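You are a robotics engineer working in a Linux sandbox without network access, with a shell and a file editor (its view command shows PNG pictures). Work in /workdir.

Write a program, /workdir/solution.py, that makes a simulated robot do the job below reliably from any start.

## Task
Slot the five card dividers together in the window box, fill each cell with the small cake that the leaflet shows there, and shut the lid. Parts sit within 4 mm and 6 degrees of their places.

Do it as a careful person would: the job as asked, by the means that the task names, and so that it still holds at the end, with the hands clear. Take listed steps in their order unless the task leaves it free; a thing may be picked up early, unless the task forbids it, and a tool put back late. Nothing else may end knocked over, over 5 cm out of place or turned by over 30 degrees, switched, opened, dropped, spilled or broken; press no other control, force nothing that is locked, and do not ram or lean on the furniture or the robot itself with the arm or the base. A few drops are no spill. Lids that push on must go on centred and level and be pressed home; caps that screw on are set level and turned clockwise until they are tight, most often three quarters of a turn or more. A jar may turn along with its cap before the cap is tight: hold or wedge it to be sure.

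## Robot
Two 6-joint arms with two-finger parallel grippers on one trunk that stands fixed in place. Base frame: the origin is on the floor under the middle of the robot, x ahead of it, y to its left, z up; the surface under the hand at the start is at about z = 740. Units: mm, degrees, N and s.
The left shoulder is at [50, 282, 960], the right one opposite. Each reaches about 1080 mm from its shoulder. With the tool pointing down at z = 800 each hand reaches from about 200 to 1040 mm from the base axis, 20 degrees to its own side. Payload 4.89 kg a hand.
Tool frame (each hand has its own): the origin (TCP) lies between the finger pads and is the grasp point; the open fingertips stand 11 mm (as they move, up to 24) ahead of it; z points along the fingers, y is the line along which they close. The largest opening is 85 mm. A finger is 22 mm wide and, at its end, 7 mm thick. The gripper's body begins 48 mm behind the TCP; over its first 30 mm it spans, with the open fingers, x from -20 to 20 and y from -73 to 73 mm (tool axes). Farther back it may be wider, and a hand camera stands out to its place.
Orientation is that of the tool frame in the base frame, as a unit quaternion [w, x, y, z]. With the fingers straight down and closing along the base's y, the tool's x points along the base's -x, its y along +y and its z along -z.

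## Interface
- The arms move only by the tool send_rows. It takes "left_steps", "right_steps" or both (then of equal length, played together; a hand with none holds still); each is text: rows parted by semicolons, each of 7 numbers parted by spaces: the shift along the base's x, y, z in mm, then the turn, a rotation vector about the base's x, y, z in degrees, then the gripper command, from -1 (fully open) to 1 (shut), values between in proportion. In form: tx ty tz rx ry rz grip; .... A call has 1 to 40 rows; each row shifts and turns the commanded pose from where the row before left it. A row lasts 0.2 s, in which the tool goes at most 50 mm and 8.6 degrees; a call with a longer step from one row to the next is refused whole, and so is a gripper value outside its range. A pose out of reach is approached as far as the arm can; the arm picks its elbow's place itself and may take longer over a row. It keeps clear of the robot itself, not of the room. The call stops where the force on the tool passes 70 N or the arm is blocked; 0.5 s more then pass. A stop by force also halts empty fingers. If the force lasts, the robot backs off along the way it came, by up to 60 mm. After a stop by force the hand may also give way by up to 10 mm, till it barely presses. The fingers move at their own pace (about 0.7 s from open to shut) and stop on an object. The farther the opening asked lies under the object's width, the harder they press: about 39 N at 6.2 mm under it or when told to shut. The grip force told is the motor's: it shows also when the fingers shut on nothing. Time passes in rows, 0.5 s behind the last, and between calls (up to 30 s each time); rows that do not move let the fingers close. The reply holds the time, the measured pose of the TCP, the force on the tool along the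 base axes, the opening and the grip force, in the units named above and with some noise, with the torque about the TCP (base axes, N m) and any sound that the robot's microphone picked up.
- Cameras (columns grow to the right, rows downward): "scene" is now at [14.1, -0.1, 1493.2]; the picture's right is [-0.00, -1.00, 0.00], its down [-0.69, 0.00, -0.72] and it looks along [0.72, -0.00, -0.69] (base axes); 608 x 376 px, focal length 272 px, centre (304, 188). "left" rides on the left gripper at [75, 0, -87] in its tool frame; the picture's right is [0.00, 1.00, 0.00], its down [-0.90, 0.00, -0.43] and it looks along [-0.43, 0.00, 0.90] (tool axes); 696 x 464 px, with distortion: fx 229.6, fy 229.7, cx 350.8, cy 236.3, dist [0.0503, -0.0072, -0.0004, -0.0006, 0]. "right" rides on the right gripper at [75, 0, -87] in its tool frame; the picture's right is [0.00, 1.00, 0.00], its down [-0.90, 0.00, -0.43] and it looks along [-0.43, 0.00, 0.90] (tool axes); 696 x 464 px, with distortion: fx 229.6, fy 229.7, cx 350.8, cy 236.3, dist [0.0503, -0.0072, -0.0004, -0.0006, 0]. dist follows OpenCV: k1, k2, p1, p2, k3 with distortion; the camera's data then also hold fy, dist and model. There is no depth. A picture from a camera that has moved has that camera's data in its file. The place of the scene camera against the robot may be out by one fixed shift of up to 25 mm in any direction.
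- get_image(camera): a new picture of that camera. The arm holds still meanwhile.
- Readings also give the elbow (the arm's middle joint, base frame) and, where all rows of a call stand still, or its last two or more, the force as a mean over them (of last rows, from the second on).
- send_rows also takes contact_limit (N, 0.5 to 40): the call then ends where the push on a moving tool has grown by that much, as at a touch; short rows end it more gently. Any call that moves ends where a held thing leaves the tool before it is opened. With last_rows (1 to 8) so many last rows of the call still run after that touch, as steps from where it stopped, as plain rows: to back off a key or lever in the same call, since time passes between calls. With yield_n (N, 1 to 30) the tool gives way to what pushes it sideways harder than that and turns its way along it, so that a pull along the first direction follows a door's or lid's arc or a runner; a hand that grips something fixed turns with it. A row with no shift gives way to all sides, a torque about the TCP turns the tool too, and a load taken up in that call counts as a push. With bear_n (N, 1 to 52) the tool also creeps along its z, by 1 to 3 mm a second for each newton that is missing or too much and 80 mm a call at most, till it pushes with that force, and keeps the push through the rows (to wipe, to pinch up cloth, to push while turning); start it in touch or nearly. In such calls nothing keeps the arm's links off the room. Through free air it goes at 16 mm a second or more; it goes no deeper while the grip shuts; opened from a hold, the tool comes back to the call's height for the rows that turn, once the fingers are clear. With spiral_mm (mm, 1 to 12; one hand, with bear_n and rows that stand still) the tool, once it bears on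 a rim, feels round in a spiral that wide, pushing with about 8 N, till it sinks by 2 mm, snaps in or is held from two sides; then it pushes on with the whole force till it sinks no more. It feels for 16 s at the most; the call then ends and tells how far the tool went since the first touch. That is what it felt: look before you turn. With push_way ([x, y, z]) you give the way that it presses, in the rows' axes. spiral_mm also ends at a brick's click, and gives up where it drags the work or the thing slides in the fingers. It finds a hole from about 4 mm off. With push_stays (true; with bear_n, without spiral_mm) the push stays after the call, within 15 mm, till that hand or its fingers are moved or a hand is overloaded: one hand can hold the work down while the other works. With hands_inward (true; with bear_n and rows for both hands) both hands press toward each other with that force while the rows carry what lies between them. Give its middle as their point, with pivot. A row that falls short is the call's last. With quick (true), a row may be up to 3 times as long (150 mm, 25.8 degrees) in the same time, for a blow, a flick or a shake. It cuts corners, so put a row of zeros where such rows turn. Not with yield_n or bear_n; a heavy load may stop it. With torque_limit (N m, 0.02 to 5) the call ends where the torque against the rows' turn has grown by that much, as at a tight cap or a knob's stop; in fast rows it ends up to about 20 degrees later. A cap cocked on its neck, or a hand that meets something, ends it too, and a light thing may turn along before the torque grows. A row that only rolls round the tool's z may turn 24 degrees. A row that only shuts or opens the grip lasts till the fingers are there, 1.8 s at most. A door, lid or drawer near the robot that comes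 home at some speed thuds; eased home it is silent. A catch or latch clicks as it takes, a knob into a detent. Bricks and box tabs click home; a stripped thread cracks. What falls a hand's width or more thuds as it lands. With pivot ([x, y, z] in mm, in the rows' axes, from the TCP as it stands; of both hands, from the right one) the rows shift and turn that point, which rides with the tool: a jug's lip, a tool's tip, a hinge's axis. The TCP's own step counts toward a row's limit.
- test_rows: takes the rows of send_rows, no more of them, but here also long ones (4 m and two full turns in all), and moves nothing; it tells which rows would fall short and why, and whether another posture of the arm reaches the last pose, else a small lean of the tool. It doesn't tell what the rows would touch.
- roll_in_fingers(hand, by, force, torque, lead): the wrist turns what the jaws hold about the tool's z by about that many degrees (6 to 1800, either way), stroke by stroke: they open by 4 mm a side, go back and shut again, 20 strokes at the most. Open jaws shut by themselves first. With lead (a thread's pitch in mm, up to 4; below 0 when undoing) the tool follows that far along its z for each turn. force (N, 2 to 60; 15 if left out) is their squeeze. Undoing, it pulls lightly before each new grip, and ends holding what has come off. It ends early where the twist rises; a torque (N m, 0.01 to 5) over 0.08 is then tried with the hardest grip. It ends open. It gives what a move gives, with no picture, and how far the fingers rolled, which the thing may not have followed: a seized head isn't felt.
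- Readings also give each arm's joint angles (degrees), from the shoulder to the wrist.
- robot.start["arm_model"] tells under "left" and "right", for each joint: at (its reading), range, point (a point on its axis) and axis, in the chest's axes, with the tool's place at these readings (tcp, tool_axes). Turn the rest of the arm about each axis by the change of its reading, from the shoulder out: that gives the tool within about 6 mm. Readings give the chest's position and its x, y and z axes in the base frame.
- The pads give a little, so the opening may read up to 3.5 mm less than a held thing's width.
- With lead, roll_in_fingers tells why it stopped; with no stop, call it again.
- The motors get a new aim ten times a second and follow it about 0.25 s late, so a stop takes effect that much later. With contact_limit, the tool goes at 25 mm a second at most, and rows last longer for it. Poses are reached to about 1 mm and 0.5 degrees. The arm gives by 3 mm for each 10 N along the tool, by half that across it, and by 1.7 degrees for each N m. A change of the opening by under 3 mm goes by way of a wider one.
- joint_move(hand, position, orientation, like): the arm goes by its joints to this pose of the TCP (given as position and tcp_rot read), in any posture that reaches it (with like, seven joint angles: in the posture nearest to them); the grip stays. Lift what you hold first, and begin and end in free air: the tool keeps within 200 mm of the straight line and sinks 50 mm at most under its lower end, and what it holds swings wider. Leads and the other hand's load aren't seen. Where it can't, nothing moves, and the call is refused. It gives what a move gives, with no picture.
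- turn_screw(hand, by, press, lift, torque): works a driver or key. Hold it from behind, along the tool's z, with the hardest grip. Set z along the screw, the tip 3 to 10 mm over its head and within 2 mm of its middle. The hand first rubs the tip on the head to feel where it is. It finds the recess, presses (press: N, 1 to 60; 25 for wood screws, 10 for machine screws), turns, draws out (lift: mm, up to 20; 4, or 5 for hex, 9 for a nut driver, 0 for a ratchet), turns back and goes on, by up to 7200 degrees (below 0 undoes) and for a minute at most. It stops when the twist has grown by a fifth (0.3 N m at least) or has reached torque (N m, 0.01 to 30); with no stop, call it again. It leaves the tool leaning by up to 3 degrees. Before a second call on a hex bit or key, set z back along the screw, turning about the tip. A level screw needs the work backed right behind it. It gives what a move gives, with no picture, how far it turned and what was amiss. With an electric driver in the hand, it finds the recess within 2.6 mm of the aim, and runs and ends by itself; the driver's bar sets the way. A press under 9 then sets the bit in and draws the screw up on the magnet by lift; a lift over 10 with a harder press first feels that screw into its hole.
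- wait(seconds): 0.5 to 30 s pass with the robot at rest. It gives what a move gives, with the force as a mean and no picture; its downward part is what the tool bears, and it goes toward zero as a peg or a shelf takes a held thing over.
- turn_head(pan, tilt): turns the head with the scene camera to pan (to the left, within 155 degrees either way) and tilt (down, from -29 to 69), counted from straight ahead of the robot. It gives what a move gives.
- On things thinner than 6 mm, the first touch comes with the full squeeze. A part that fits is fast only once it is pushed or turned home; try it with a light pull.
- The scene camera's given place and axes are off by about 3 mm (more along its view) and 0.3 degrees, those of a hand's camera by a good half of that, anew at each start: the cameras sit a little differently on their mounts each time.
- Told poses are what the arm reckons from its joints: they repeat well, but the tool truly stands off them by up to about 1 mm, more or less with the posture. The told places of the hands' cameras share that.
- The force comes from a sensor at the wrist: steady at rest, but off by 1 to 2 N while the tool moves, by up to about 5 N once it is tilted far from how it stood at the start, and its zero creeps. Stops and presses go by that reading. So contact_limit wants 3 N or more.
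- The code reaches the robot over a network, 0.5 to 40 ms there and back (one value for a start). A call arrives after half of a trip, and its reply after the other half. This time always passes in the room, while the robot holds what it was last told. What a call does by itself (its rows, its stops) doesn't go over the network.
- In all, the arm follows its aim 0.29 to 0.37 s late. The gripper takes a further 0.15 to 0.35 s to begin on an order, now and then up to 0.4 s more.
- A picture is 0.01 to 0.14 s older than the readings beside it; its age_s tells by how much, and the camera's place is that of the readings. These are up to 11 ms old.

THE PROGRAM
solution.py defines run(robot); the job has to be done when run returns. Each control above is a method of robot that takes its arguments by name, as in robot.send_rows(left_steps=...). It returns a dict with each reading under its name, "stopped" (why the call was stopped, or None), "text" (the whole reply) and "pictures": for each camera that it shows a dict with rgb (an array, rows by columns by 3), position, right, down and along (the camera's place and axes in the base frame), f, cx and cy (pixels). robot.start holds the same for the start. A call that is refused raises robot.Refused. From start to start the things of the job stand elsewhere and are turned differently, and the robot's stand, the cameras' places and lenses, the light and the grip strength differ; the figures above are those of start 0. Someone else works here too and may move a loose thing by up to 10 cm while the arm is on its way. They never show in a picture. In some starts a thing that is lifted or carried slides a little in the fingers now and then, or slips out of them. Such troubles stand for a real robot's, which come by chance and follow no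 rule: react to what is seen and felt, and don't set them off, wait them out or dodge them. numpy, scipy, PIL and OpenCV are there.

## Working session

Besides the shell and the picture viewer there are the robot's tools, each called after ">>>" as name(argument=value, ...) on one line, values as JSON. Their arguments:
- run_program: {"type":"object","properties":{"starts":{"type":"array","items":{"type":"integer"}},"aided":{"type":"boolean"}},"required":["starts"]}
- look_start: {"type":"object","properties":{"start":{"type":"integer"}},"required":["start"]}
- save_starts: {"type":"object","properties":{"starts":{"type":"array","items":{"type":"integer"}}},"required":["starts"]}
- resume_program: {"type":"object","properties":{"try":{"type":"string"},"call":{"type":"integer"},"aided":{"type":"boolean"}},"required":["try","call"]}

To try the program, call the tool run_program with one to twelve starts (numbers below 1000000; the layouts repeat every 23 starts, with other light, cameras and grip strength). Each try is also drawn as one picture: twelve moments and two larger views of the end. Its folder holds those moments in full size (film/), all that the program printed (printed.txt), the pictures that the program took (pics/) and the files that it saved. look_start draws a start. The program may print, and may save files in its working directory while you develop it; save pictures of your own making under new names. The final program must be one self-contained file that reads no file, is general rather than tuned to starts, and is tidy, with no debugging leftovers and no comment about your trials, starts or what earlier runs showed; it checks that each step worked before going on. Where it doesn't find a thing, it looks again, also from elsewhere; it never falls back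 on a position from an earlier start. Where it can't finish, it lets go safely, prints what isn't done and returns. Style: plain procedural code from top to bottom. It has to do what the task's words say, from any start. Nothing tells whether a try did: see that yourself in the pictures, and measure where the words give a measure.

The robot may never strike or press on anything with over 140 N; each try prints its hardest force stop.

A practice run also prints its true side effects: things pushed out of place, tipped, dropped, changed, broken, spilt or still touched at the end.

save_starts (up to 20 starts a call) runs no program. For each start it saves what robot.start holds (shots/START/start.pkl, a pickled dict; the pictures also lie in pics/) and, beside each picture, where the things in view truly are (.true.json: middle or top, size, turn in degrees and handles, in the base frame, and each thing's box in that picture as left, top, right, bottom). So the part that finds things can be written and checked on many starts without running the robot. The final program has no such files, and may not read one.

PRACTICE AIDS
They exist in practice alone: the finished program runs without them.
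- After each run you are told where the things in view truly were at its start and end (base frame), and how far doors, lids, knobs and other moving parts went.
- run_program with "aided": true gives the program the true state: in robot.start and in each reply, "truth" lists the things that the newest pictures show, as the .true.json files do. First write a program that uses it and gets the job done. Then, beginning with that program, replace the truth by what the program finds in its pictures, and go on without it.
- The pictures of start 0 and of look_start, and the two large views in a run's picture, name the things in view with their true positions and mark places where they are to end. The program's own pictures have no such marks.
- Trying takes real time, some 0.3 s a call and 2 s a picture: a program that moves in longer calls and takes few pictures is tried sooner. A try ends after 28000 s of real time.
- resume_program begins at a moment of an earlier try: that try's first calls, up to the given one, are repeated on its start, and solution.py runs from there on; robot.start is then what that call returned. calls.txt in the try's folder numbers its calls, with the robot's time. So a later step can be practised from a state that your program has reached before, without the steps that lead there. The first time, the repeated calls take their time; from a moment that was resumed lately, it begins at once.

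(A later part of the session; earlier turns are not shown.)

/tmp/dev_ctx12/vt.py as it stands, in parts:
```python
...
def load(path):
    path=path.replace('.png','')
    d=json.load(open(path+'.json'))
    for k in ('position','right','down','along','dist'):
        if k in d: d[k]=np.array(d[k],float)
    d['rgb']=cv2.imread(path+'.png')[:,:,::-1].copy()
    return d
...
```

```bash
cd /workdir; python3 - <<'E'
import numpy as np
np.set_printoptions(suppress=True,precision=2,linewidth=200)
A=np.load('/tmp/A.npy'); B=A[A[:,0]==1]; G=A[A[:,0]==0]
print('bad: inner, wrist, end, bend, span, link_out, clear, short'); print(B[:,1:])
print('good, lowest inner x'); print(G[np.argsort(G[:,1])[:25],1:-1])
print('good, lowest bend'); print(G[np.argsort(G[:,10])[:12],1:-1])
E
```

```text
bad: inner, wrist, end, bend, span, link_out, clear, short
[[ 405.48  -77.73  865.94  475.5  -141.81  897.41  491.21   15.96  865.94    0.47  598.32    0.95   19.48   23.  ]
 [ 427.38 -153.31  881.56  486.14 -214.16  934.88  518.73  -65.08  881.56    0.53  672.19    0.85   41.38    5.  ]
 [ 438.41  266.73 1065.86  530.2   262.1  1105.29  444.82  393.57 1065.86    0.5   399.93    0.92   92.84   18.  ]
 [ 329.05   -5.82 1043.48  395.44  -66.2  1087.6   414.5    88.14 1043.48    0.5   492.67    0.9    17.97   13.  ]
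 [ 572.31  219.4   888.34  667.82  207.19  915.35  588.42  345.37  888.34    0.53  538.41    0.96  144.72    9.  ]
 [ 400.58   91.56 1099.22  487.36   46.37 1119.89  459.24  204.2  1099.22    0.53  474.65    0.98   94.85    7.  ]
 [ 387.02  100.52  894.44  461.94   61.87  948.23  445.25  213.38  894.44    0.49  441.99    0.84    1.02    8.  ]
 [ 407.09 -156.92  857.17  463.55 -218.5   912.14  500.71  -71.1   857.17    0.47  667.78    0.84   21.09   24.  ]]
good, lowest inner x
[[ 315.98  223.28  954.04  365.97  211.72 1039.88  344.59  347.01  954.04    0.84  293.78    0.51  -70.02]
 [ 320.83   45.18  935.14  378.22    0.18 1003.56  399.2   145.12  935.14    0.67  437.24    0.73  -65.17]
 [ 322.29  -42.33 1032.75  372.47  -93.99 1102.13  413.39   46.16 1032.75    0.67  519.51    0.72    6.79]
 [ 326.25  234.23  969.73  379.59  224.32 1053.74  349.45  359.1   969.73    0.87  295.87    0.54  -54.43]
 [ 330.08  193.94  826.17  383.53  177.02  908.97  368.41  315.02  826.17    0.86  352.14    0.56  -55.92]
 [ 335.89  360.33 1060.09  413.76  382.86 1118.64  300.59  482.33 1060.09    0.93  267.84    0.81   34.09]
 [ 340.23  369.13  809.06  407.28  390.62  880.06  301.45  490.06  809.06    0.6   293.16    0.7   -84.55]
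 [ 341.62  225.5   870.44  414.39  210.59  937.39  367.12  349.92  870.44    0.92  327.42    0.74  -44.38]
 [ 342.55 -132.32 1023.64  403.26 -205.8  1053.9   440.46  -51.43 1023.64    0.72  609.09    0.95    1.52]
 [ 344.85   20.26  925.83  394.23  -19.28 1003.28  424.23  119.39  925.83    0.63  473.44    0.63  -41.15]
 [ 347.28  174.22  912.43  422.79  147.05  972.1   390.28  293.72  912.43    0.91  356.72    0.8   -38.72]
 [ 347.68 -290.89  966.45  392.16 -361.79 1021.17  455.27 -223.41  966.45    0.56  755.12    0.84  -37.58]
 [ 350.33  262.42  888.25  415.7   257.21  963.75  360.42  389.02  888.25    0.77  310.34    0.66  -35.67]
 [ 351.22    7.19 1090.9   421.06  -50.21 1133.67  431.86  105.3  1090.9     0.62  504.39    0.9    68.58]
 [ 351.91  276.83 1029.72  412.39  274.94 1109.33  355.87  403.77 1029.72    0.93  304.32    0.61   10.67]
 [ 354.59  253.27  942.87  440.58  243.95  993.07  368.28  379.53  942.87    0.97  311.32    0.86  -31.41]
 [ 355.18  286.84  962.44  430.04  287.06 1028.74  354.82  413.84  962.44    0.85  294.81    0.75  -31.1 ]
 [ 357.23   35.19 1042.58  424.82  -14.49 1097.01  432.45  137.52 1042.58    0.64  474.64    0.84   24.59]
 [ 357.36  313.16 1005.71  429.6   319.9  1074.52  345.57  439.61 1005.71    0.97  289.78    0.73  -13.63]
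 [ 358.54  264.32 1099.88  445.87  258.08 1148.18  367.59  391.   1099.88    0.98  339.07    0.88   79.09]
 [ 358.69  232.82  885.08  425.2   221.41  958.88  380.16  357.99  885.08    0.79  334.53    0.67  -27.31]
 [ 358.8   141.83 1069.92  445.2   103.74 1102.86  410.03  258.03 1069.92    0.58  400.99    0.94   50.57]
 [ 360.05  266.41 1004.41  437.91  261.39 1066.95  368.21  393.14 1004.41    1.    312.47    0.78   -6.2 ]
 [ 360.99  234.4   948.14  418.91  224.82 1029.1   381.72  359.69  948.14    0.91  327.46    0.59  -25.01]
 [ 361.82  472.06 1109.07  437.24  526.32 1146.06  287.66  575.15 1109.07    0.87  313.17    0.93   83.07]]
good, lowest bend
[[ 642.28  136.04  988.26  732.55  113.44  951.64  673.13  259.24  988.26    0.45  634.45    0.93  204.06]
 [ 632.46  545.72 1077.04  708.46  582.14 1023.21  577.58  660.25 1077.04    0.45  582.46    0.84  202.09]
 [ 401.12  488.95 1046.8   483.23  544.48 1060.    329.97  594.14 1046.8     0.45  332.71    0.99   21.37]
 [ 411.89  625.07 1119.36  470.76  693.86 1076.92  315.4   707.65 1119.36    0.46  416.31    0.91  119.65]
 [ 366.94  -87.09  958.39  435.62 -157.59  940.65  457.91    1.53  958.39    0.46  577.41    0.98  -19.06]
 [ 633.13  338.98 1075.22  721.56  347.24 1029.27  621.31  465.43 1075.22    0.47  574.77    0.89  221.64]
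 [ 644.72  106.99  980.48  738.59   79.17  960.14  680.8   228.75  980.48    0.48  649.88    0.98  195.79]
 [ 611.19  309.79  992.79  707.6   313.98  966.6   605.68  436.67  992.79    0.49  546.87    0.97  183.21]
 [ 627.75  -27.42 1098.69  711.16  -70.95 1064.81  686.51   85.17 1098.69    0.49  723.75    0.94  191.65]
 [ 393.34  393.42  924.23  470.85  420.2   981.46  351.86  513.45  924.23    0.5   308.46    0.82  -34.14]
 [ 526.96  285.67 1023.2   615.47  285.61 1069.75  527.05  412.67 1023.2     0.5   471.31    0.89  147.33]
 [ 432.15 -294.33 1064.41  479.23 -356.58 1001.89  533.45 -217.73 1064.41    0.5   801.06    0.78   63.93]]
```

```bash
cd /workdir; wc -l dev/p*.py; cat dev/p0*.py dev/p1*.py dev/p2*.py dev/p3*.py
```

```text
    33 dev/p0_head.py
   119 dev/p1_geom.py
   147 dev/p2_clear.py
   249 dev/p3_move.py
   164 dev/p4_see.py
   182 dev/p5_find.py
   259 dev/p6_cakes.py
   389 dev/p7_plan.py
   260 dev/p8_look.py
   536 dev/p9_act.py
  2338 total
"""Packs a window box: slots in five card dividers, sets ten small cakes as the leaflet shows, shuts the lid.

Lengths are in mm, angles in degrees, all in the robot's base frame unless said otherwise.
A tool pose is (x, y, z, yaw, pitch): the fingers always close along a level line, yaw turns the tool about the
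vertical, and pitch leans it about the closing line (0 is straight down, positive points it away from its camera).
The box frame has x along the box, y toward the hinge and the base frame's z.
"""
import cv2
import numpy as np
from scipy import ndimage, optimize, sparse, spatial
from scipy.spatial.transform import Rotation

TABLE_Z = 740.0
BOARD_Z = TABLE_Z + 12.0
FLOOR_Z = BOARD_Z + 2.5
RIM_Z = BOARD_Z + 46.0
BOARD_HALF = np.array([160.0, 360.0])
BOX_X, BOX_Y, WALL = 152.5, 63.5, 2.5
LID_LENGTH, LID_SKIRT, LID_OPEN = 131.0, 19.0, 127.0
LONG_CARD, SHORT_CARD, CARD_HEIGHT, CARD_THICK = 298.0, 120.0, 28.0, 3.0
SLOTS = (-90.0, -30.0, 30.0, 90.0)
CAKE_HEIGHT, CAKE_RADIUS = 38.0, 21.5
KINDS = ("steamed", "sesame", "coconut", "chocolate", "yam")
SIDE = {"left": 1.0, "right": -1.0}
OTHER = {"left": "right", "right": "left"}
UP = np.array([0.0, 0.0, 1.0])
RING = np.stack([np.cos(np.arange(24) * np.pi / 12), np.sin(np.arange(24) * np.pi / 12), np.zeros(24)], 1)

state = {}


class Trouble(Exception):
    """A step did not work."""


# ---------------------------------------------------------------- geometry

def turn_z(angle):
    c, s = np.cos(np.radians(angle)), np.sin(np.radians(angle))
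    return np.array([[c, -s, 0.0], [s, c, 0.0], [0.0, 0.0, 1.0]])


def heading(angle):
    return turn_z(angle)[:, 0]


def wrap(angle):
    return (angle + 180.0) % 360.0 - 180.0


def to_world(frame, points):
    """Points of a level frame (x, y, yaw) in the base frame."""
    return np.asarray(points, float) @ turn_z(frame[2]).T + [frame[0], frame[1], 0.0]


def to_frame(frame, points):
    return (np.asarray(points, float) - [frame[0], frame[1], 0.0]) @ turn_z(frame[2])


def into_frames(frames, points):
    """The x and y of points (columns) in each of many level frames (rows)."""
    offset = np.asarray(points, float)[None, :, :2] - frames[:, None, :2]
    c, s = np.cos(np.radians(frames[:, 2:])), np.sin(np.radians(frames[:, 2:]))
    return np.stack([c * offset[..., 0] + s * offset[..., 1], c * offset[..., 1] - s * offset[..., 0]], -1)


def out_of_frames(frames, points):
    """The base frame's x and y of points (columns) that are given in each of many level frames (rows)."""
    x, y = np.asarray(points, float).T[:2]
    c, s = np.cos(np.radians(frames[:, 2:])), np.sin(np.radians(frames[:, 2:]))
    return np.stack([frames[:, :1] + c * x - s * y, frames[:, 1:2] + s * x + c * y], -1)


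def outside(points, low, high):
    """How far level points lie outside a rectangle; negative inside it."""
    beyond = np.maximum(np.subtract(low, points), np.subtract(points, high))
    return np.linalg.norm(np.maximum(beyond, 0.0), axis=-1) + np.minimum(beyond.max(-1), 0.0)


def combinations(*choices):
    """Every way to take one of each, as rows."""
    return np.stack(np.meshgrid(*choices, indexing="ij"), -1).reshape(-1, len(choices)).astype(float)


def tool_axes(poses):
    """Rotation matrices, whose columns are the tool's axes, of one tool pose or of many."""
    yaw, pitch = np.radians(np.asarray(poses)[..., 3]), np.radians(np.asarray(poses)[..., 4])
    cy, sy, cp, sp = np.cos(yaw), np.sin(yaw), np.cos(pitch), np.sin(pitch)
    x = np.stack([-cy * cp, -sy * cp, -sp], -1)
    y = np.stack([-sy, cy, 0.0 * cy], -1)
    z = np.stack([cy * sp, sy * sp, -cp], -1)
    return np.stack([x, y, z], -1)


def raised(pose, height):
    return np.asarray(pose, float) + [0.0, 0.0, height, 0.0, 0.0]


def backed(pose, distance):
    """The pose drawn back along the fingers."""
    pose = np.array(pose, float)
    pose[..., :3] -= tool_axes(pose)[..., 2] * distance
    return pose


def between(waypoints, step=12.0, turn=5.0):
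    """Poses along straight lines through the waypoints, the first one included."""
    poses = [np.array(waypoints[:1], float)]
    for a, b in zip(waypoints[:-1], waypoints[1:]):
        change = np.asarray(b, float) - a
        count = int(max(1, np.ceil(np.linalg.norm(change[:3]) / step), np.ceil(np.linalg.norm(change[3:]) / turn)))
        poses.append(a + change * np.linspace(0, 1, count + 1)[1:, None])
    return np.vstack(poses)


# ---------------------------------------------------------------- the arms' reach

SHOULDER_X, SHOULDER_Y, SHOULDER_Z = 60.0, 420.0, 960.0
UPPER_ARM, FOREARM, WRIST_ASIDE, WRIST_LINK, WRIST_TO_TCP = 425.0, 392.0, 134.0, 100.0, 242.0


def arm_shape(hand, poses):
    """How the arm stands at tool poses: spare reach, wrist roll, nearness to a straight wrist, joint places."""
    poses = np.atleast_2d(poses)
    axes = tool_axes(poses)
    shoulder = np.array([SHOULDER_X, SIDE[hand] * SHOULDER_Y, SHOULDER_Z])
    wrist = poses[:, :3] - WRIST_TO_TCP * axes[:, :, 2]
    away = wrist - shoulder
    radius = np.maximum(np.hypot(away[:, 0], away[:, 1]), WRIST_ASIDE + 1.0)
    swing = np.arctan2(away[:, 1], away[:, 0]) + SIDE[hand] * np.arcsin(WRIST_ASIDE / radius)
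    outward = np.stack([np.cos(swing), np.sin(swing), 0.0 * swing], -1)
    across = np.stack([-np.sin(swing), np.cos(swing), 0.0 * swing], -1)
    link = np.cross(axes[:, :, 2], across)
    bend = np.linalg.norm(link, axis=1)
    link /= np.maximum(bend, 1e-6)[:, None]
    inner = wrist - WRIST_LINK * link
    forearm_end = inner + SIDE[hand] * (WRIST_ASIDE - 7.0) * across
    out, up = ((inner - shoulder) * outward).sum(1), inner[:, 2] - SHOULDER_Z
    span = np.hypot(out, up)
    cosine = np.clip((UPPER_ARM ** 2 + span ** 2 - FOREARM ** 2) / (2 * UPPER_ARM * span), -1, 1)
    rise = np.arctan2(up, out) + np.arccos(cosine)
    elbow = shoulder + UPPER_ARM * (np.cos(rise)[:, None] * outward + np.sin(rise)[:, None] * [0, 0, 1.0])
    roll = np.degrees(np.arctan2((axes[:, :, 1] * -link).sum(1), -(axes[:, :, 0] * link).sum(1)))
    roll += 360.0 * np.round((poses[:, 3] - np.degrees(swing) - roll) / 360.0)
    return {"spare": UPPER_ARM + FOREARM - span, "span": span, "roll": roll, "bend": bend, "elbow": elbow,
            "link_out": (link * outward).sum(1), "wrist": wrist, "inner": inner, "forearm_end": forearm_end}


def reachable(hand, poses, spare=6.0):
    shape = arm_shape(hand, poses)
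    return ((shape["spare"] > spare) & (shape["span"] > 260.0) & (abs(shape["roll"]) < 166.0)
            & (shape["bend"] > 0.45) & (shape["link_out"] > -0.2))


# ---------------------------------------------------------------- clearance

def tip_lead(width):
    """How far the fingertips stand ahead of the TCP at this opening."""
    return np.sqrt(57.0 ** 2 - (width / 2 - 6.0) ** 2) - 33.0


def hand_balls(width):
    """The hand as balls (x, y, z, radius) in the tool frame."""
    tip, half, balls = tip_lead(width), width / 2, []
    for side in (-1, 1):
        for x in (-7.7, 0.0, 7.7):
            balls += [(x, side * (half + 3.2), tip - back, 3.5) for back in (3.2, 10, 18, 26, 34)]
        for x in (-2.5, 2.5):
            balls += [(x, side * (half + 6), tip - back, 6) for back in (11, 20, 29, 37)]
        for x in (-6.0, 6.0):
            balls += [(x, side * (half + 18), tip - 54, 14), (x, side * (0.5 * half + 36), tip / 2 - 64, 15)]
        balls += [(0, side * 52, -80, 21), (0, side * 22, -69, 21)]
    balls += [(0, 0, z, 42) for z in (-110, -145, -180)] + [(-42, 0, -105, 24), (48, 0, -115, 22)]
    balls += [(88, y, z, 24) for y in (-10, 10) for z in (-82, -116)]
    return np.array(balls, float)


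def block(frame, middle, half, lean=0.0):
    """An obstacle: a cuboid given in a level frame and leaned about that frame's x."""
    axes = turn_z(frame[2]) @ Rotation.from_euler("x", -lean, degrees=True).as_matrix()
    return to_world(frame, middle), axes, np.array(half, float)


def lid_point(x, along, above, angle):
    """A point of the lid in the box frame: so far from the hinge along the lid and so far outside its top."""
    x, along, above, c, s = np.broadcast_arrays(x, along, above, np.cos(np.radians(angle)), np.sin(np.radians(angle)))
    return np.stack([x, BOX_Y - along * c + above * s, RIM_Z + 1.0 + along * s + above * c], -1)


def lid_blocks(box, angle):
    middle, side = LID_LENGTH / 2, LID_SKIRT / 2
    return [block(box, lid_point(0, middle, 0, angle), (BOX_X + 4, middle, 2), angle),
            block(box, lid_point(0, LID_LENGTH - 1, 1 - side, angle), (BOX_X + 4, 2, side + 1), angle),
            block(box, lid_point(BOX_X + 2, middle, 1 - side, angle), (2, middle, side + 1), angle),
            block(box, lid_point(-BOX_X - 2, middle, 1 - side, angle), (2, middle, side + 1), angle)]


def wall_blocks(box):
    return [block(box, middle, half) for side in (-1, 1) for middle, half in (
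        ((0, side * (BOX_Y - WALL / 2), RIM_Z - 23), (BOX_X, WALL / 2, 23)),
        ((side * (BOX_X - WALL / 2), 0, RIM_Z - 23), (WALL / 2, BOX_Y, 23)))]


def seat(card, box):
    """The frame of a card that sits in the box."""
    return np.array([*to_world(box, (card["slot"], 0, 0))[:2], box[2] + (90.0 if card["length"] == SHORT_CARD else 0)])


def cakes_at(*places):
    return [cake for cake in state["cakes"] if cake["where"] in places]


def cards_at(*places):
    return [card for card in state["cards"] if card["where"] in places]


def cake_blocks(cake, half):
    return [block((*cake["middle"][:2], yaw), (0, 0, cake["middle"][2]), (half, half, half + 2)) for yaw in (0.0, 45.0)]


def box_blocks():
    """The walls of the box and the cards in it."""
    return wall_blocks(state["box"]) + [block(seat(card, state["box"]) + card["off"], (0, 0, FLOOR_Z + 14),
                                              (card["length"] / 2, 1.5, 14)) for card in cards_at("box")]


def room_blocks():
    """The robot's own base, the leaflet and the wall behind the table, and the wall on its left with the door's lever.

    The table stands in that corner, so the walls are reckoned from the board, and kept wide of until it is found.
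    """
    corner = (*state["board"][:2], 0.0) if "board" in state else (780.0, -80.0, 0.0)
    return [block(np.zeros(3), (0, 0, 480), (320, 600, 480)), block(corner, (665, 0, 900), (300, 900, 400)),
            block(corner, (-200, 875, 1000), (900, 200, 700)), block(corner, (-300, 660, 1045), (85, 58, 30))]


def obstacles(skip=(), box=None):
    """All that is known to stand on the table, but for the things in skip ("box", "lid", "table" or records)."""
    def kept(thing):
        return not any(thing is other or (isinstance(thing, str) and thing == other) for other in skip)

    blocks = []
    box = state.get("box") if box is None else box
    if kept("table"):
        blocks += room_blocks() + [block(np.zeros(3), (1100, 0, TABLE_Z - 50), (560, 900, 50))]
        if "board" in state:
            blocks.append(block(state["board"], (0, 0, TABLE_Z), (*BOARD_HALF, BOARD_Z - TABLE_Z)))
    if box is not None and kept("box"):
        blocks.append(block(box, (0, 0, RIM_Z - 23), (BOX_X, BOX_Y, 23)))
    if box is not None and kept("lid"):
        blocks += lid_blocks(box, state["lid"])
    for card in state["cards"]:
        if kept(card) and card["where"] in ("rack", "lost"):
            blocks.append(block(card["frame"], (0, 0, BOARD_Z + 14), (card["length"] / 2, 3, 14)))
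        if kept("table"):
            blocks.append(block(card["rack"], (0, 0, BOARD_Z + 5), (card["length"] / 2, 8, 5)))
    for cake in filter(kept, cakes_at("table", "astray")):
        blocks += cake_blocks(cake, 19.0)
    return blocks


def gaps(points, radii, blocks):
    """Least distance from balls (rows: poses, columns: balls) to the obstacles, for each row."""
    least = np.full(points.shape[0], 1e3)
    low, high = points.min((0, 1)) - 110.0, points.max((0, 1)) + 110.0
    for middle, axes, half in blocks:
        extent = abs(axes) @ half
        if np.any(middle + extent < low) or np.any(middle - extent > high):
            continue
        beyond = abs((points - middle) @ axes) - half
        distance = np.linalg.norm(np.maximum(beyond, 0), axis=-1) + np.minimum(beyond.max(-1), 0)
        least = np.minimum(least, (distance - radii).min(1))
    return least


def clearance(hand, poses, width, blocks, load=None):
    """Room between the obstacles and the hand, its load (balls in the tool frame) and the wrist, at each pose."""
    poses = np.atleast_2d(poses)
    balls = hand_balls(width) if load is None else np.vstack([hand_balls(width), load])
    points = poses[:, None, :3] + balls[:, :3] @ tool_axes(poses).transpose(0, 2, 1)
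    shape = arm_shape(hand, poses)
    wrist, inner, end, elbow = (shape[name] for name in ("wrist", "inner", "forearm_end", "elbow"))
    arm = np.stack([wrist, 1.25 * wrist - 0.25 * inner, inner, (inner + end) / 2, end,
                    *(end + part * (elbow - end) for part in (0.15, 0.3, 0.5, 1.0))], 1)
    radii = np.append(balls[:, 3], [62, 50, 66, 50, 66, 54, 50, 50, 70])
    return gaps(np.concatenate([points, arm], 1), radii, blocks)


def room_along(hand, paths, widths, blocks):
    """The least clearance along each path (rows: paths, columns: poses); -1000 where the arm does not reach."""
    paths = np.asarray(paths, float)
    room = np.full(len(paths), -1e3)
    rows = np.flatnonzero(reachable(hand, paths.reshape(-1, 5), 8.0).reshape(paths.shape[:2]).all(1))
    room[rows] = 1e3
    for column, width in enumerate(np.broadcast_to(widths, paths.shape[1])):
        rows = rows[room[rows] > 0.0]
        if len(rows):
            room[rows] = np.minimum(room[rows], clearance(hand, paths[rows, column], width, blocks))
    return room


# ---------------------------------------------------------------- moving

CARRY_GRID, CARRY_MARGIN, CARRY_LEVELS = 20.0, 14.0, np.arange(860.0, 1001.0, 20.0)


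def measured(hand):
    """The TCP's place and axes as last read."""
    reading = state["reading"]
    w, x, y, z = reading[hand + "_tcp_rot"]
    return np.array(reading[hand + "_position"], float), Rotation.from_quat([x, y, z, w]).as_matrix()


def take_measured_pose(hand):
    """Notes where the tool stands as the pose from which it goes on, with the yaw that the wrist is wound to."""
    place, axes = measured(hand)
    yaw = np.degrees(np.arctan2(-axes[0, 1], axes[1, 1]))
    pose = np.array([*place, yaw, np.degrees(np.arctan2(axes[:, 2] @ heading(yaw), -axes[2, 2]))])
    pose[3] -= 360.0 * round(arm_shape(hand, pose)["roll"][0] / 360.0)
    state["pose"][hand] = pose


def begin(robot):
    state.clear()
    state.update(robot=robot, reading=robot.start, pose={}, width={}, load={}, held={}, mount={}, white={},
                 lid=LID_OPEN, cards=[], cakes=[], kinds=[])
    for hand in SIDE:
        state["width"][hand] = 85.0
        state["load"][hand] = state["held"][hand] = None
        state["mount"][hand] = np.zeros(3)
        take_measured_pose(hand)


def send(hand, steps, **options):
    """Plays rows of shifts and turns with the hand's opening. Returns why the robot stopped short, or None."""
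    command = float(np.clip(1.0 - state["width"][hand] / 42.5, -1.0, 1.0))
    rows = "; ".join(" ".join("%.4f" % value for value in (*step, command)) for step in steps)
    state["reading"] = state["robot"].send_rows(**{hand + "_steps": rows}, **options)
    return state["reading"]["stopped"]


def rest(hand):
    """Lets a moment pass and reads the hand anew. Returns why the robot stopped short, or None."""
    return send(hand, np.zeros((1, 6)))


def grip_force(hand):
    return state["reading"][hand + "_grip_force"]


def opening(hand):
    return state["reading"][hand + "_gripper_width"]


def holds(hand):
    """Whether the fingers feel a thing. A cake is held so gently that it takes several readings to tell."""
    excess = min(grip_force(hand), 0.8) - 0.22
    for _ in range(8):
        if abs(excess) > 0.7:
            break
        rest(hand)
        excess += min(grip_force(hand), 0.8) - 0.22
    return excess > 0.0 and opening(hand) > 1.2


def play_rows(hand, poses, **options):
    """One row for each of up to 40 poses. Returns why the robot stopped short, or None."""
    (place, axes), steps = measured(hand), []
    for pose in poses:
        steps.append([*(pose[:3] - place), *Rotation.from_matrix(tool_axes(pose) @ axes.T).as_rotvec(degrees=True)])
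        place, axes = pose[:3], tool_axes(pose)
    stop = send(hand, steps, **options)
    state["pose"][hand] = np.array(poses[-1], float)
    if np.linalg.norm(measured(hand)[0] - place) > 7.0 or np.linalg.norm(measured(hand)[1] - axes) > 0.04:
        stop = stop or "it fell short"
    if stop:
        take_measured_pose(hand)
    return stop


def play(hand, poses, **options):
    """Goes through the poses, and on after an alarm of a lost load that is still felt. Returns why it did not."""
    poses, alarms = np.asarray(poses, float), 0
    while len(poses):
        stop = play_rows(hand, poses[:40], **options)
        if not stop:
            poses = poses[40:]
        elif "left the tool" in stop and alarms < 4 and holds(hand):
            away = np.linalg.norm((poses[:40] - state["pose"][hand]) * (1, 1, 1, 6, 6), axis=1)
            poses, alarms = poses[away.argmin():], alarms + 1
        else:
            return stop
    return None


def glide(hand, waypoints, step=40.0, turn=6.5):
    """Goes through the waypoints on straight lines; a stop on the way is trouble."""
    poses = between([state["pose"][hand], *waypoints], step, turn)[1:]
    stop = play(hand, poses)
    if stop:
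        raise Trouble("the %s hand was stopped: %s" % (hand, stop))


def feel(hand, goal, limit, step=2.0):
    """Creeps to the goal or to a touch. Tells whether it touched."""
    return play(hand, between([state["pose"][hand], goal], step, 1.0)[1:], contact_limit=limit) is not None


def set_opening(hand, width):
    """Moves the fingers and waits till they rest."""
    calm, needed = 0, 2 if width < state["width"][hand] else 1
    state["width"][hand] = width
    for _ in range(8):
        stop = rest(hand)
        calm = calm + 1 if not stop and (abs(opening(hand) - width) < 1.6 or grip_force(hand) > 0.6) else 0
        if calm == needed:
            break


def within_reach(hand, pose, spare=15.0):
    """The pose, drawn toward the shoulder as far as the arm needs."""
    pose = np.array(pose, float)
    inward = np.array([SHOULDER_X, SIDE[hand] * SHOULDER_Y]) - pose[:2]
    for _ in range(4):
        pose[:2] += inward / np.linalg.norm(inward) * max(0.0, spare - arm_shape(hand, pose)["spare"][0]) * 1.15
    return pose


def near_edge(places):
    """How far places lie within the strip from which a dropped cake could roll over the table's front edge."""
    return np.maximum(state["board"][0] - 70.0 - places[..., 0], 0.0)


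def carrying_cost(places):
    """Things are best carried low, and as little as can be over the box, its lid or the table's front edge."""
    over_box = outside(to_frame(state["box"], places)[:, :2], (-BOX_X, -BOX_Y), (BOX_X, 130.0)) < 22.0
    return (1.0 + 8.0 * over_box + 0.075 * near_edge(places)) * (1.0 + (places[:, 2] - CARRY_LEVELS[0]) / 40.0)


def cheapest_chain(places, costs, first, last):
    """The places in a grid, each a neighbour of the one before, that lead from first to last at the least cost."""
    pairs = spatial.KDTree(places).query_pairs(1.8 * CARRY_GRID, output_type="ndarray")
    lengths = np.linalg.norm(places[pairs[:, 0]] - places[pairs[:, 1]], axis=1)
    graph = sparse.csr_matrix((lengths * costs[pairs].mean(1), pairs.T), shape=(len(places),) * 2)
    before, chain = sparse.csgraph.dijkstra(graph, False, last, return_predecessors=True)[1], [first]
    while chain[-1] != last:
        chain.append(before[chain[-1]])
    return chain


def carrying_route(hand, start, goal, width, blocks, load, ends):
    """Waypoints for a loaded hand, which turns in the first part of its way; ends is the room at start and goal."""
    axes = np.arange(600.0, 1021.0, CARRY_GRID), np.arange(-560.0, 561.0, CARRY_GRID), CARRY_LEVELS
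    places = combinations(*axes)
    gone, left = (np.linalg.norm(places[:, :2] - end[:2], axis=1) for end in (start, goal))
    part = np.clip(1.4 * gone / (gone + left + 1.0), 0.0, 1.0)[:, None]
    poses = np.column_stack([places, start[3:] + part * (goal[3:] - start[3:])])
    room, near = np.full(len(poses), -1e3), gone + left < gone[left.argmin()] + 500.0
    for level in CARRY_LEVELS:
        rows = np.flatnonzero(near & (places[:, 2] == level) & reachable(hand, poses, 8.0))
        room[rows] = clearance(hand, poses[rows], width, blocks, load) if len(rows) else 0.0
    lack = np.minimum(CARRY_MARGIN, np.minimum(ends[0] + 0.2 * gone, ends[1] + 0.2 * left)) - room
    costs = carrying_cost(places) + 20.0 * np.clip(lack, 0.0, 50.0)
    first, last = (np.argmin(np.linalg.norm((places - end[:3]) * (1.0, 1.0, 0.2), axis=1) + np.clip(lack, 0.0, 50.0))
                   for end in (start, goal))
    way, field = poses[cheapest_chain(places, costs, first, last)], costs.reshape([len(axis) for axis in axes])

    def cost_along(waypoints):
        line = between(waypoints * (1, 1, 1, 0, 0), 5.0)[:, :3]
        values = ndimage.map_coordinates(field, (line - places[0]).T / CARRY_GRID, order=1, mode="nearest")
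        return np.linalg.norm(np.diff(line, axis=0), axis=1) @ (values[1:] + values[:-1])

    kept = [0]
    while kept[-1] < len(way) - 1:
        kept.append(next(later for later in range(len(way) - 1, kept[-1], -1)
                         if cost_along(way[[kept[-1], later]]) <= 1.03 * cost_along(way[kept[-1]:later + 1])))
    return [*way[kept], goal]


def plan_route(hand, start, goal, width, blocks, load=None):
    """Waypoints from start to goal through free air, as low as is safe; None if there are none."""
    ends, wanted = clearance(hand, [start, goal], width, blocks, load), 24.0 if load is None else CARRY_MARGIN - 4.0

    def spare(waypoints, first, last):
        """The room to spare over a margin that grows from what the two ends have."""
        poses = between(waypoints, 15.0, 6.0)
        if not reachable(hand, poses[1:], 3.0).all():
            return -1e3
        way = np.append(0.0, np.cumsum(np.linalg.norm(np.diff(poses * [1, 1, 1, 2, 2], axis=0), axis=1)))
        room = clearance(hand, poses, width, blocks, load)
        margin = np.minimum(wanted, np.minimum(first + 0.2 * way, last + 0.2 * (way[-1] - way)))
        return np.min(room - margin) if room.min() > min(5.0, ends.min() - 1.0) else -1e3

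    def way_up(pose, room, height):
        rise = max(0.0, height - pose[2])
        tops = [raised(pose, rise), backed(pose, rise / max(0.5, np.cos(np.radians(pose[4]))))]
        tops += [tops[0] + [*(20.0 + 0.4 * rise) * heading(yaw), 0, 0] for yaw in range(0, 360, 45)]
        return best_of([within_reach(hand, top) for top in tops], lambda top: spare([pose, top], room, 24.0))[0]

    def routes():
        if load is not None and np.linalg.norm(goal[:2] - start[:2]) > 50.0 and max(start[2], goal[2]) < 1000.0:
            yield carrying_route(hand, start, goal, width, blocks, load, ends)
        yield [goal]
        for height in (830, 860, 890, 930, 970, 1010, 1060, 1120):
            up, down = way_up(start, ends[0], height), way_up(goal, ends[1], height)
            yield [up, down, goal]
            yield [up, *(within_reach(hand, [*via[:4], 0.0], 40.0) for via in (up, down)), down, goal]

    route, left = best_of(routes(), lambda route: spare([start, *route], *ends))
    return route if left > -1e3 else None


def best_of(choices, spare):
    """The first choice with next to no lack of room, else the one that lacks least; and its room to spare."""
    best = (None, -1e9)
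    for choice in choices:
        best = max(best, (choice, spare(choice)), key=lambda pair: pair[1])
        if best[1] > -2.5:
            break
    return best


def rest_pose(hand):
    return np.array([330.0, SIDE[hand] * 400.0, 1140.0, 0.0, 0.0])


def travel(hand, goal, width=None, skip=(), alone=True):
    """Goes to the goal round all known things, with the other hand out of the way."""
    other = OTHER[hand]
    if alone and np.linalg.norm(state["pose"][other] - rest_pose(other)) > 20.0:
        travel(other, rest_pose(other), alone=False)
    start, goal = state["pose"][hand], np.asarray(goal, float)
    widest = state["width"][hand] if width is None else max(width, state["width"][hand])
    route = plan_route(hand, start, goal, widest, obstacles(skip), state["load"][hand])
    if route is None:
        raise Trouble("the %s hand finds no way to %s" % (hand, np.round(goal)))
    if width is not None:
        state["width"][hand] = width
    poses, corner = [], start
    for via in route:
        if np.linalg.norm(via - corner) > 0.01:
            poses += [*between([corner, via], 40.0, 6.8)[1:], via]
        corner = via
    stop = play(hand, poses or [goal])
    if stop:
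        raise Trouble("the %s hand was stopped: %s" % (hand, stop))
    if np.linalg.norm(measured(hand)[0] - goal[:3]) > 1.5:
        glide(hand, [goal, goal])
```

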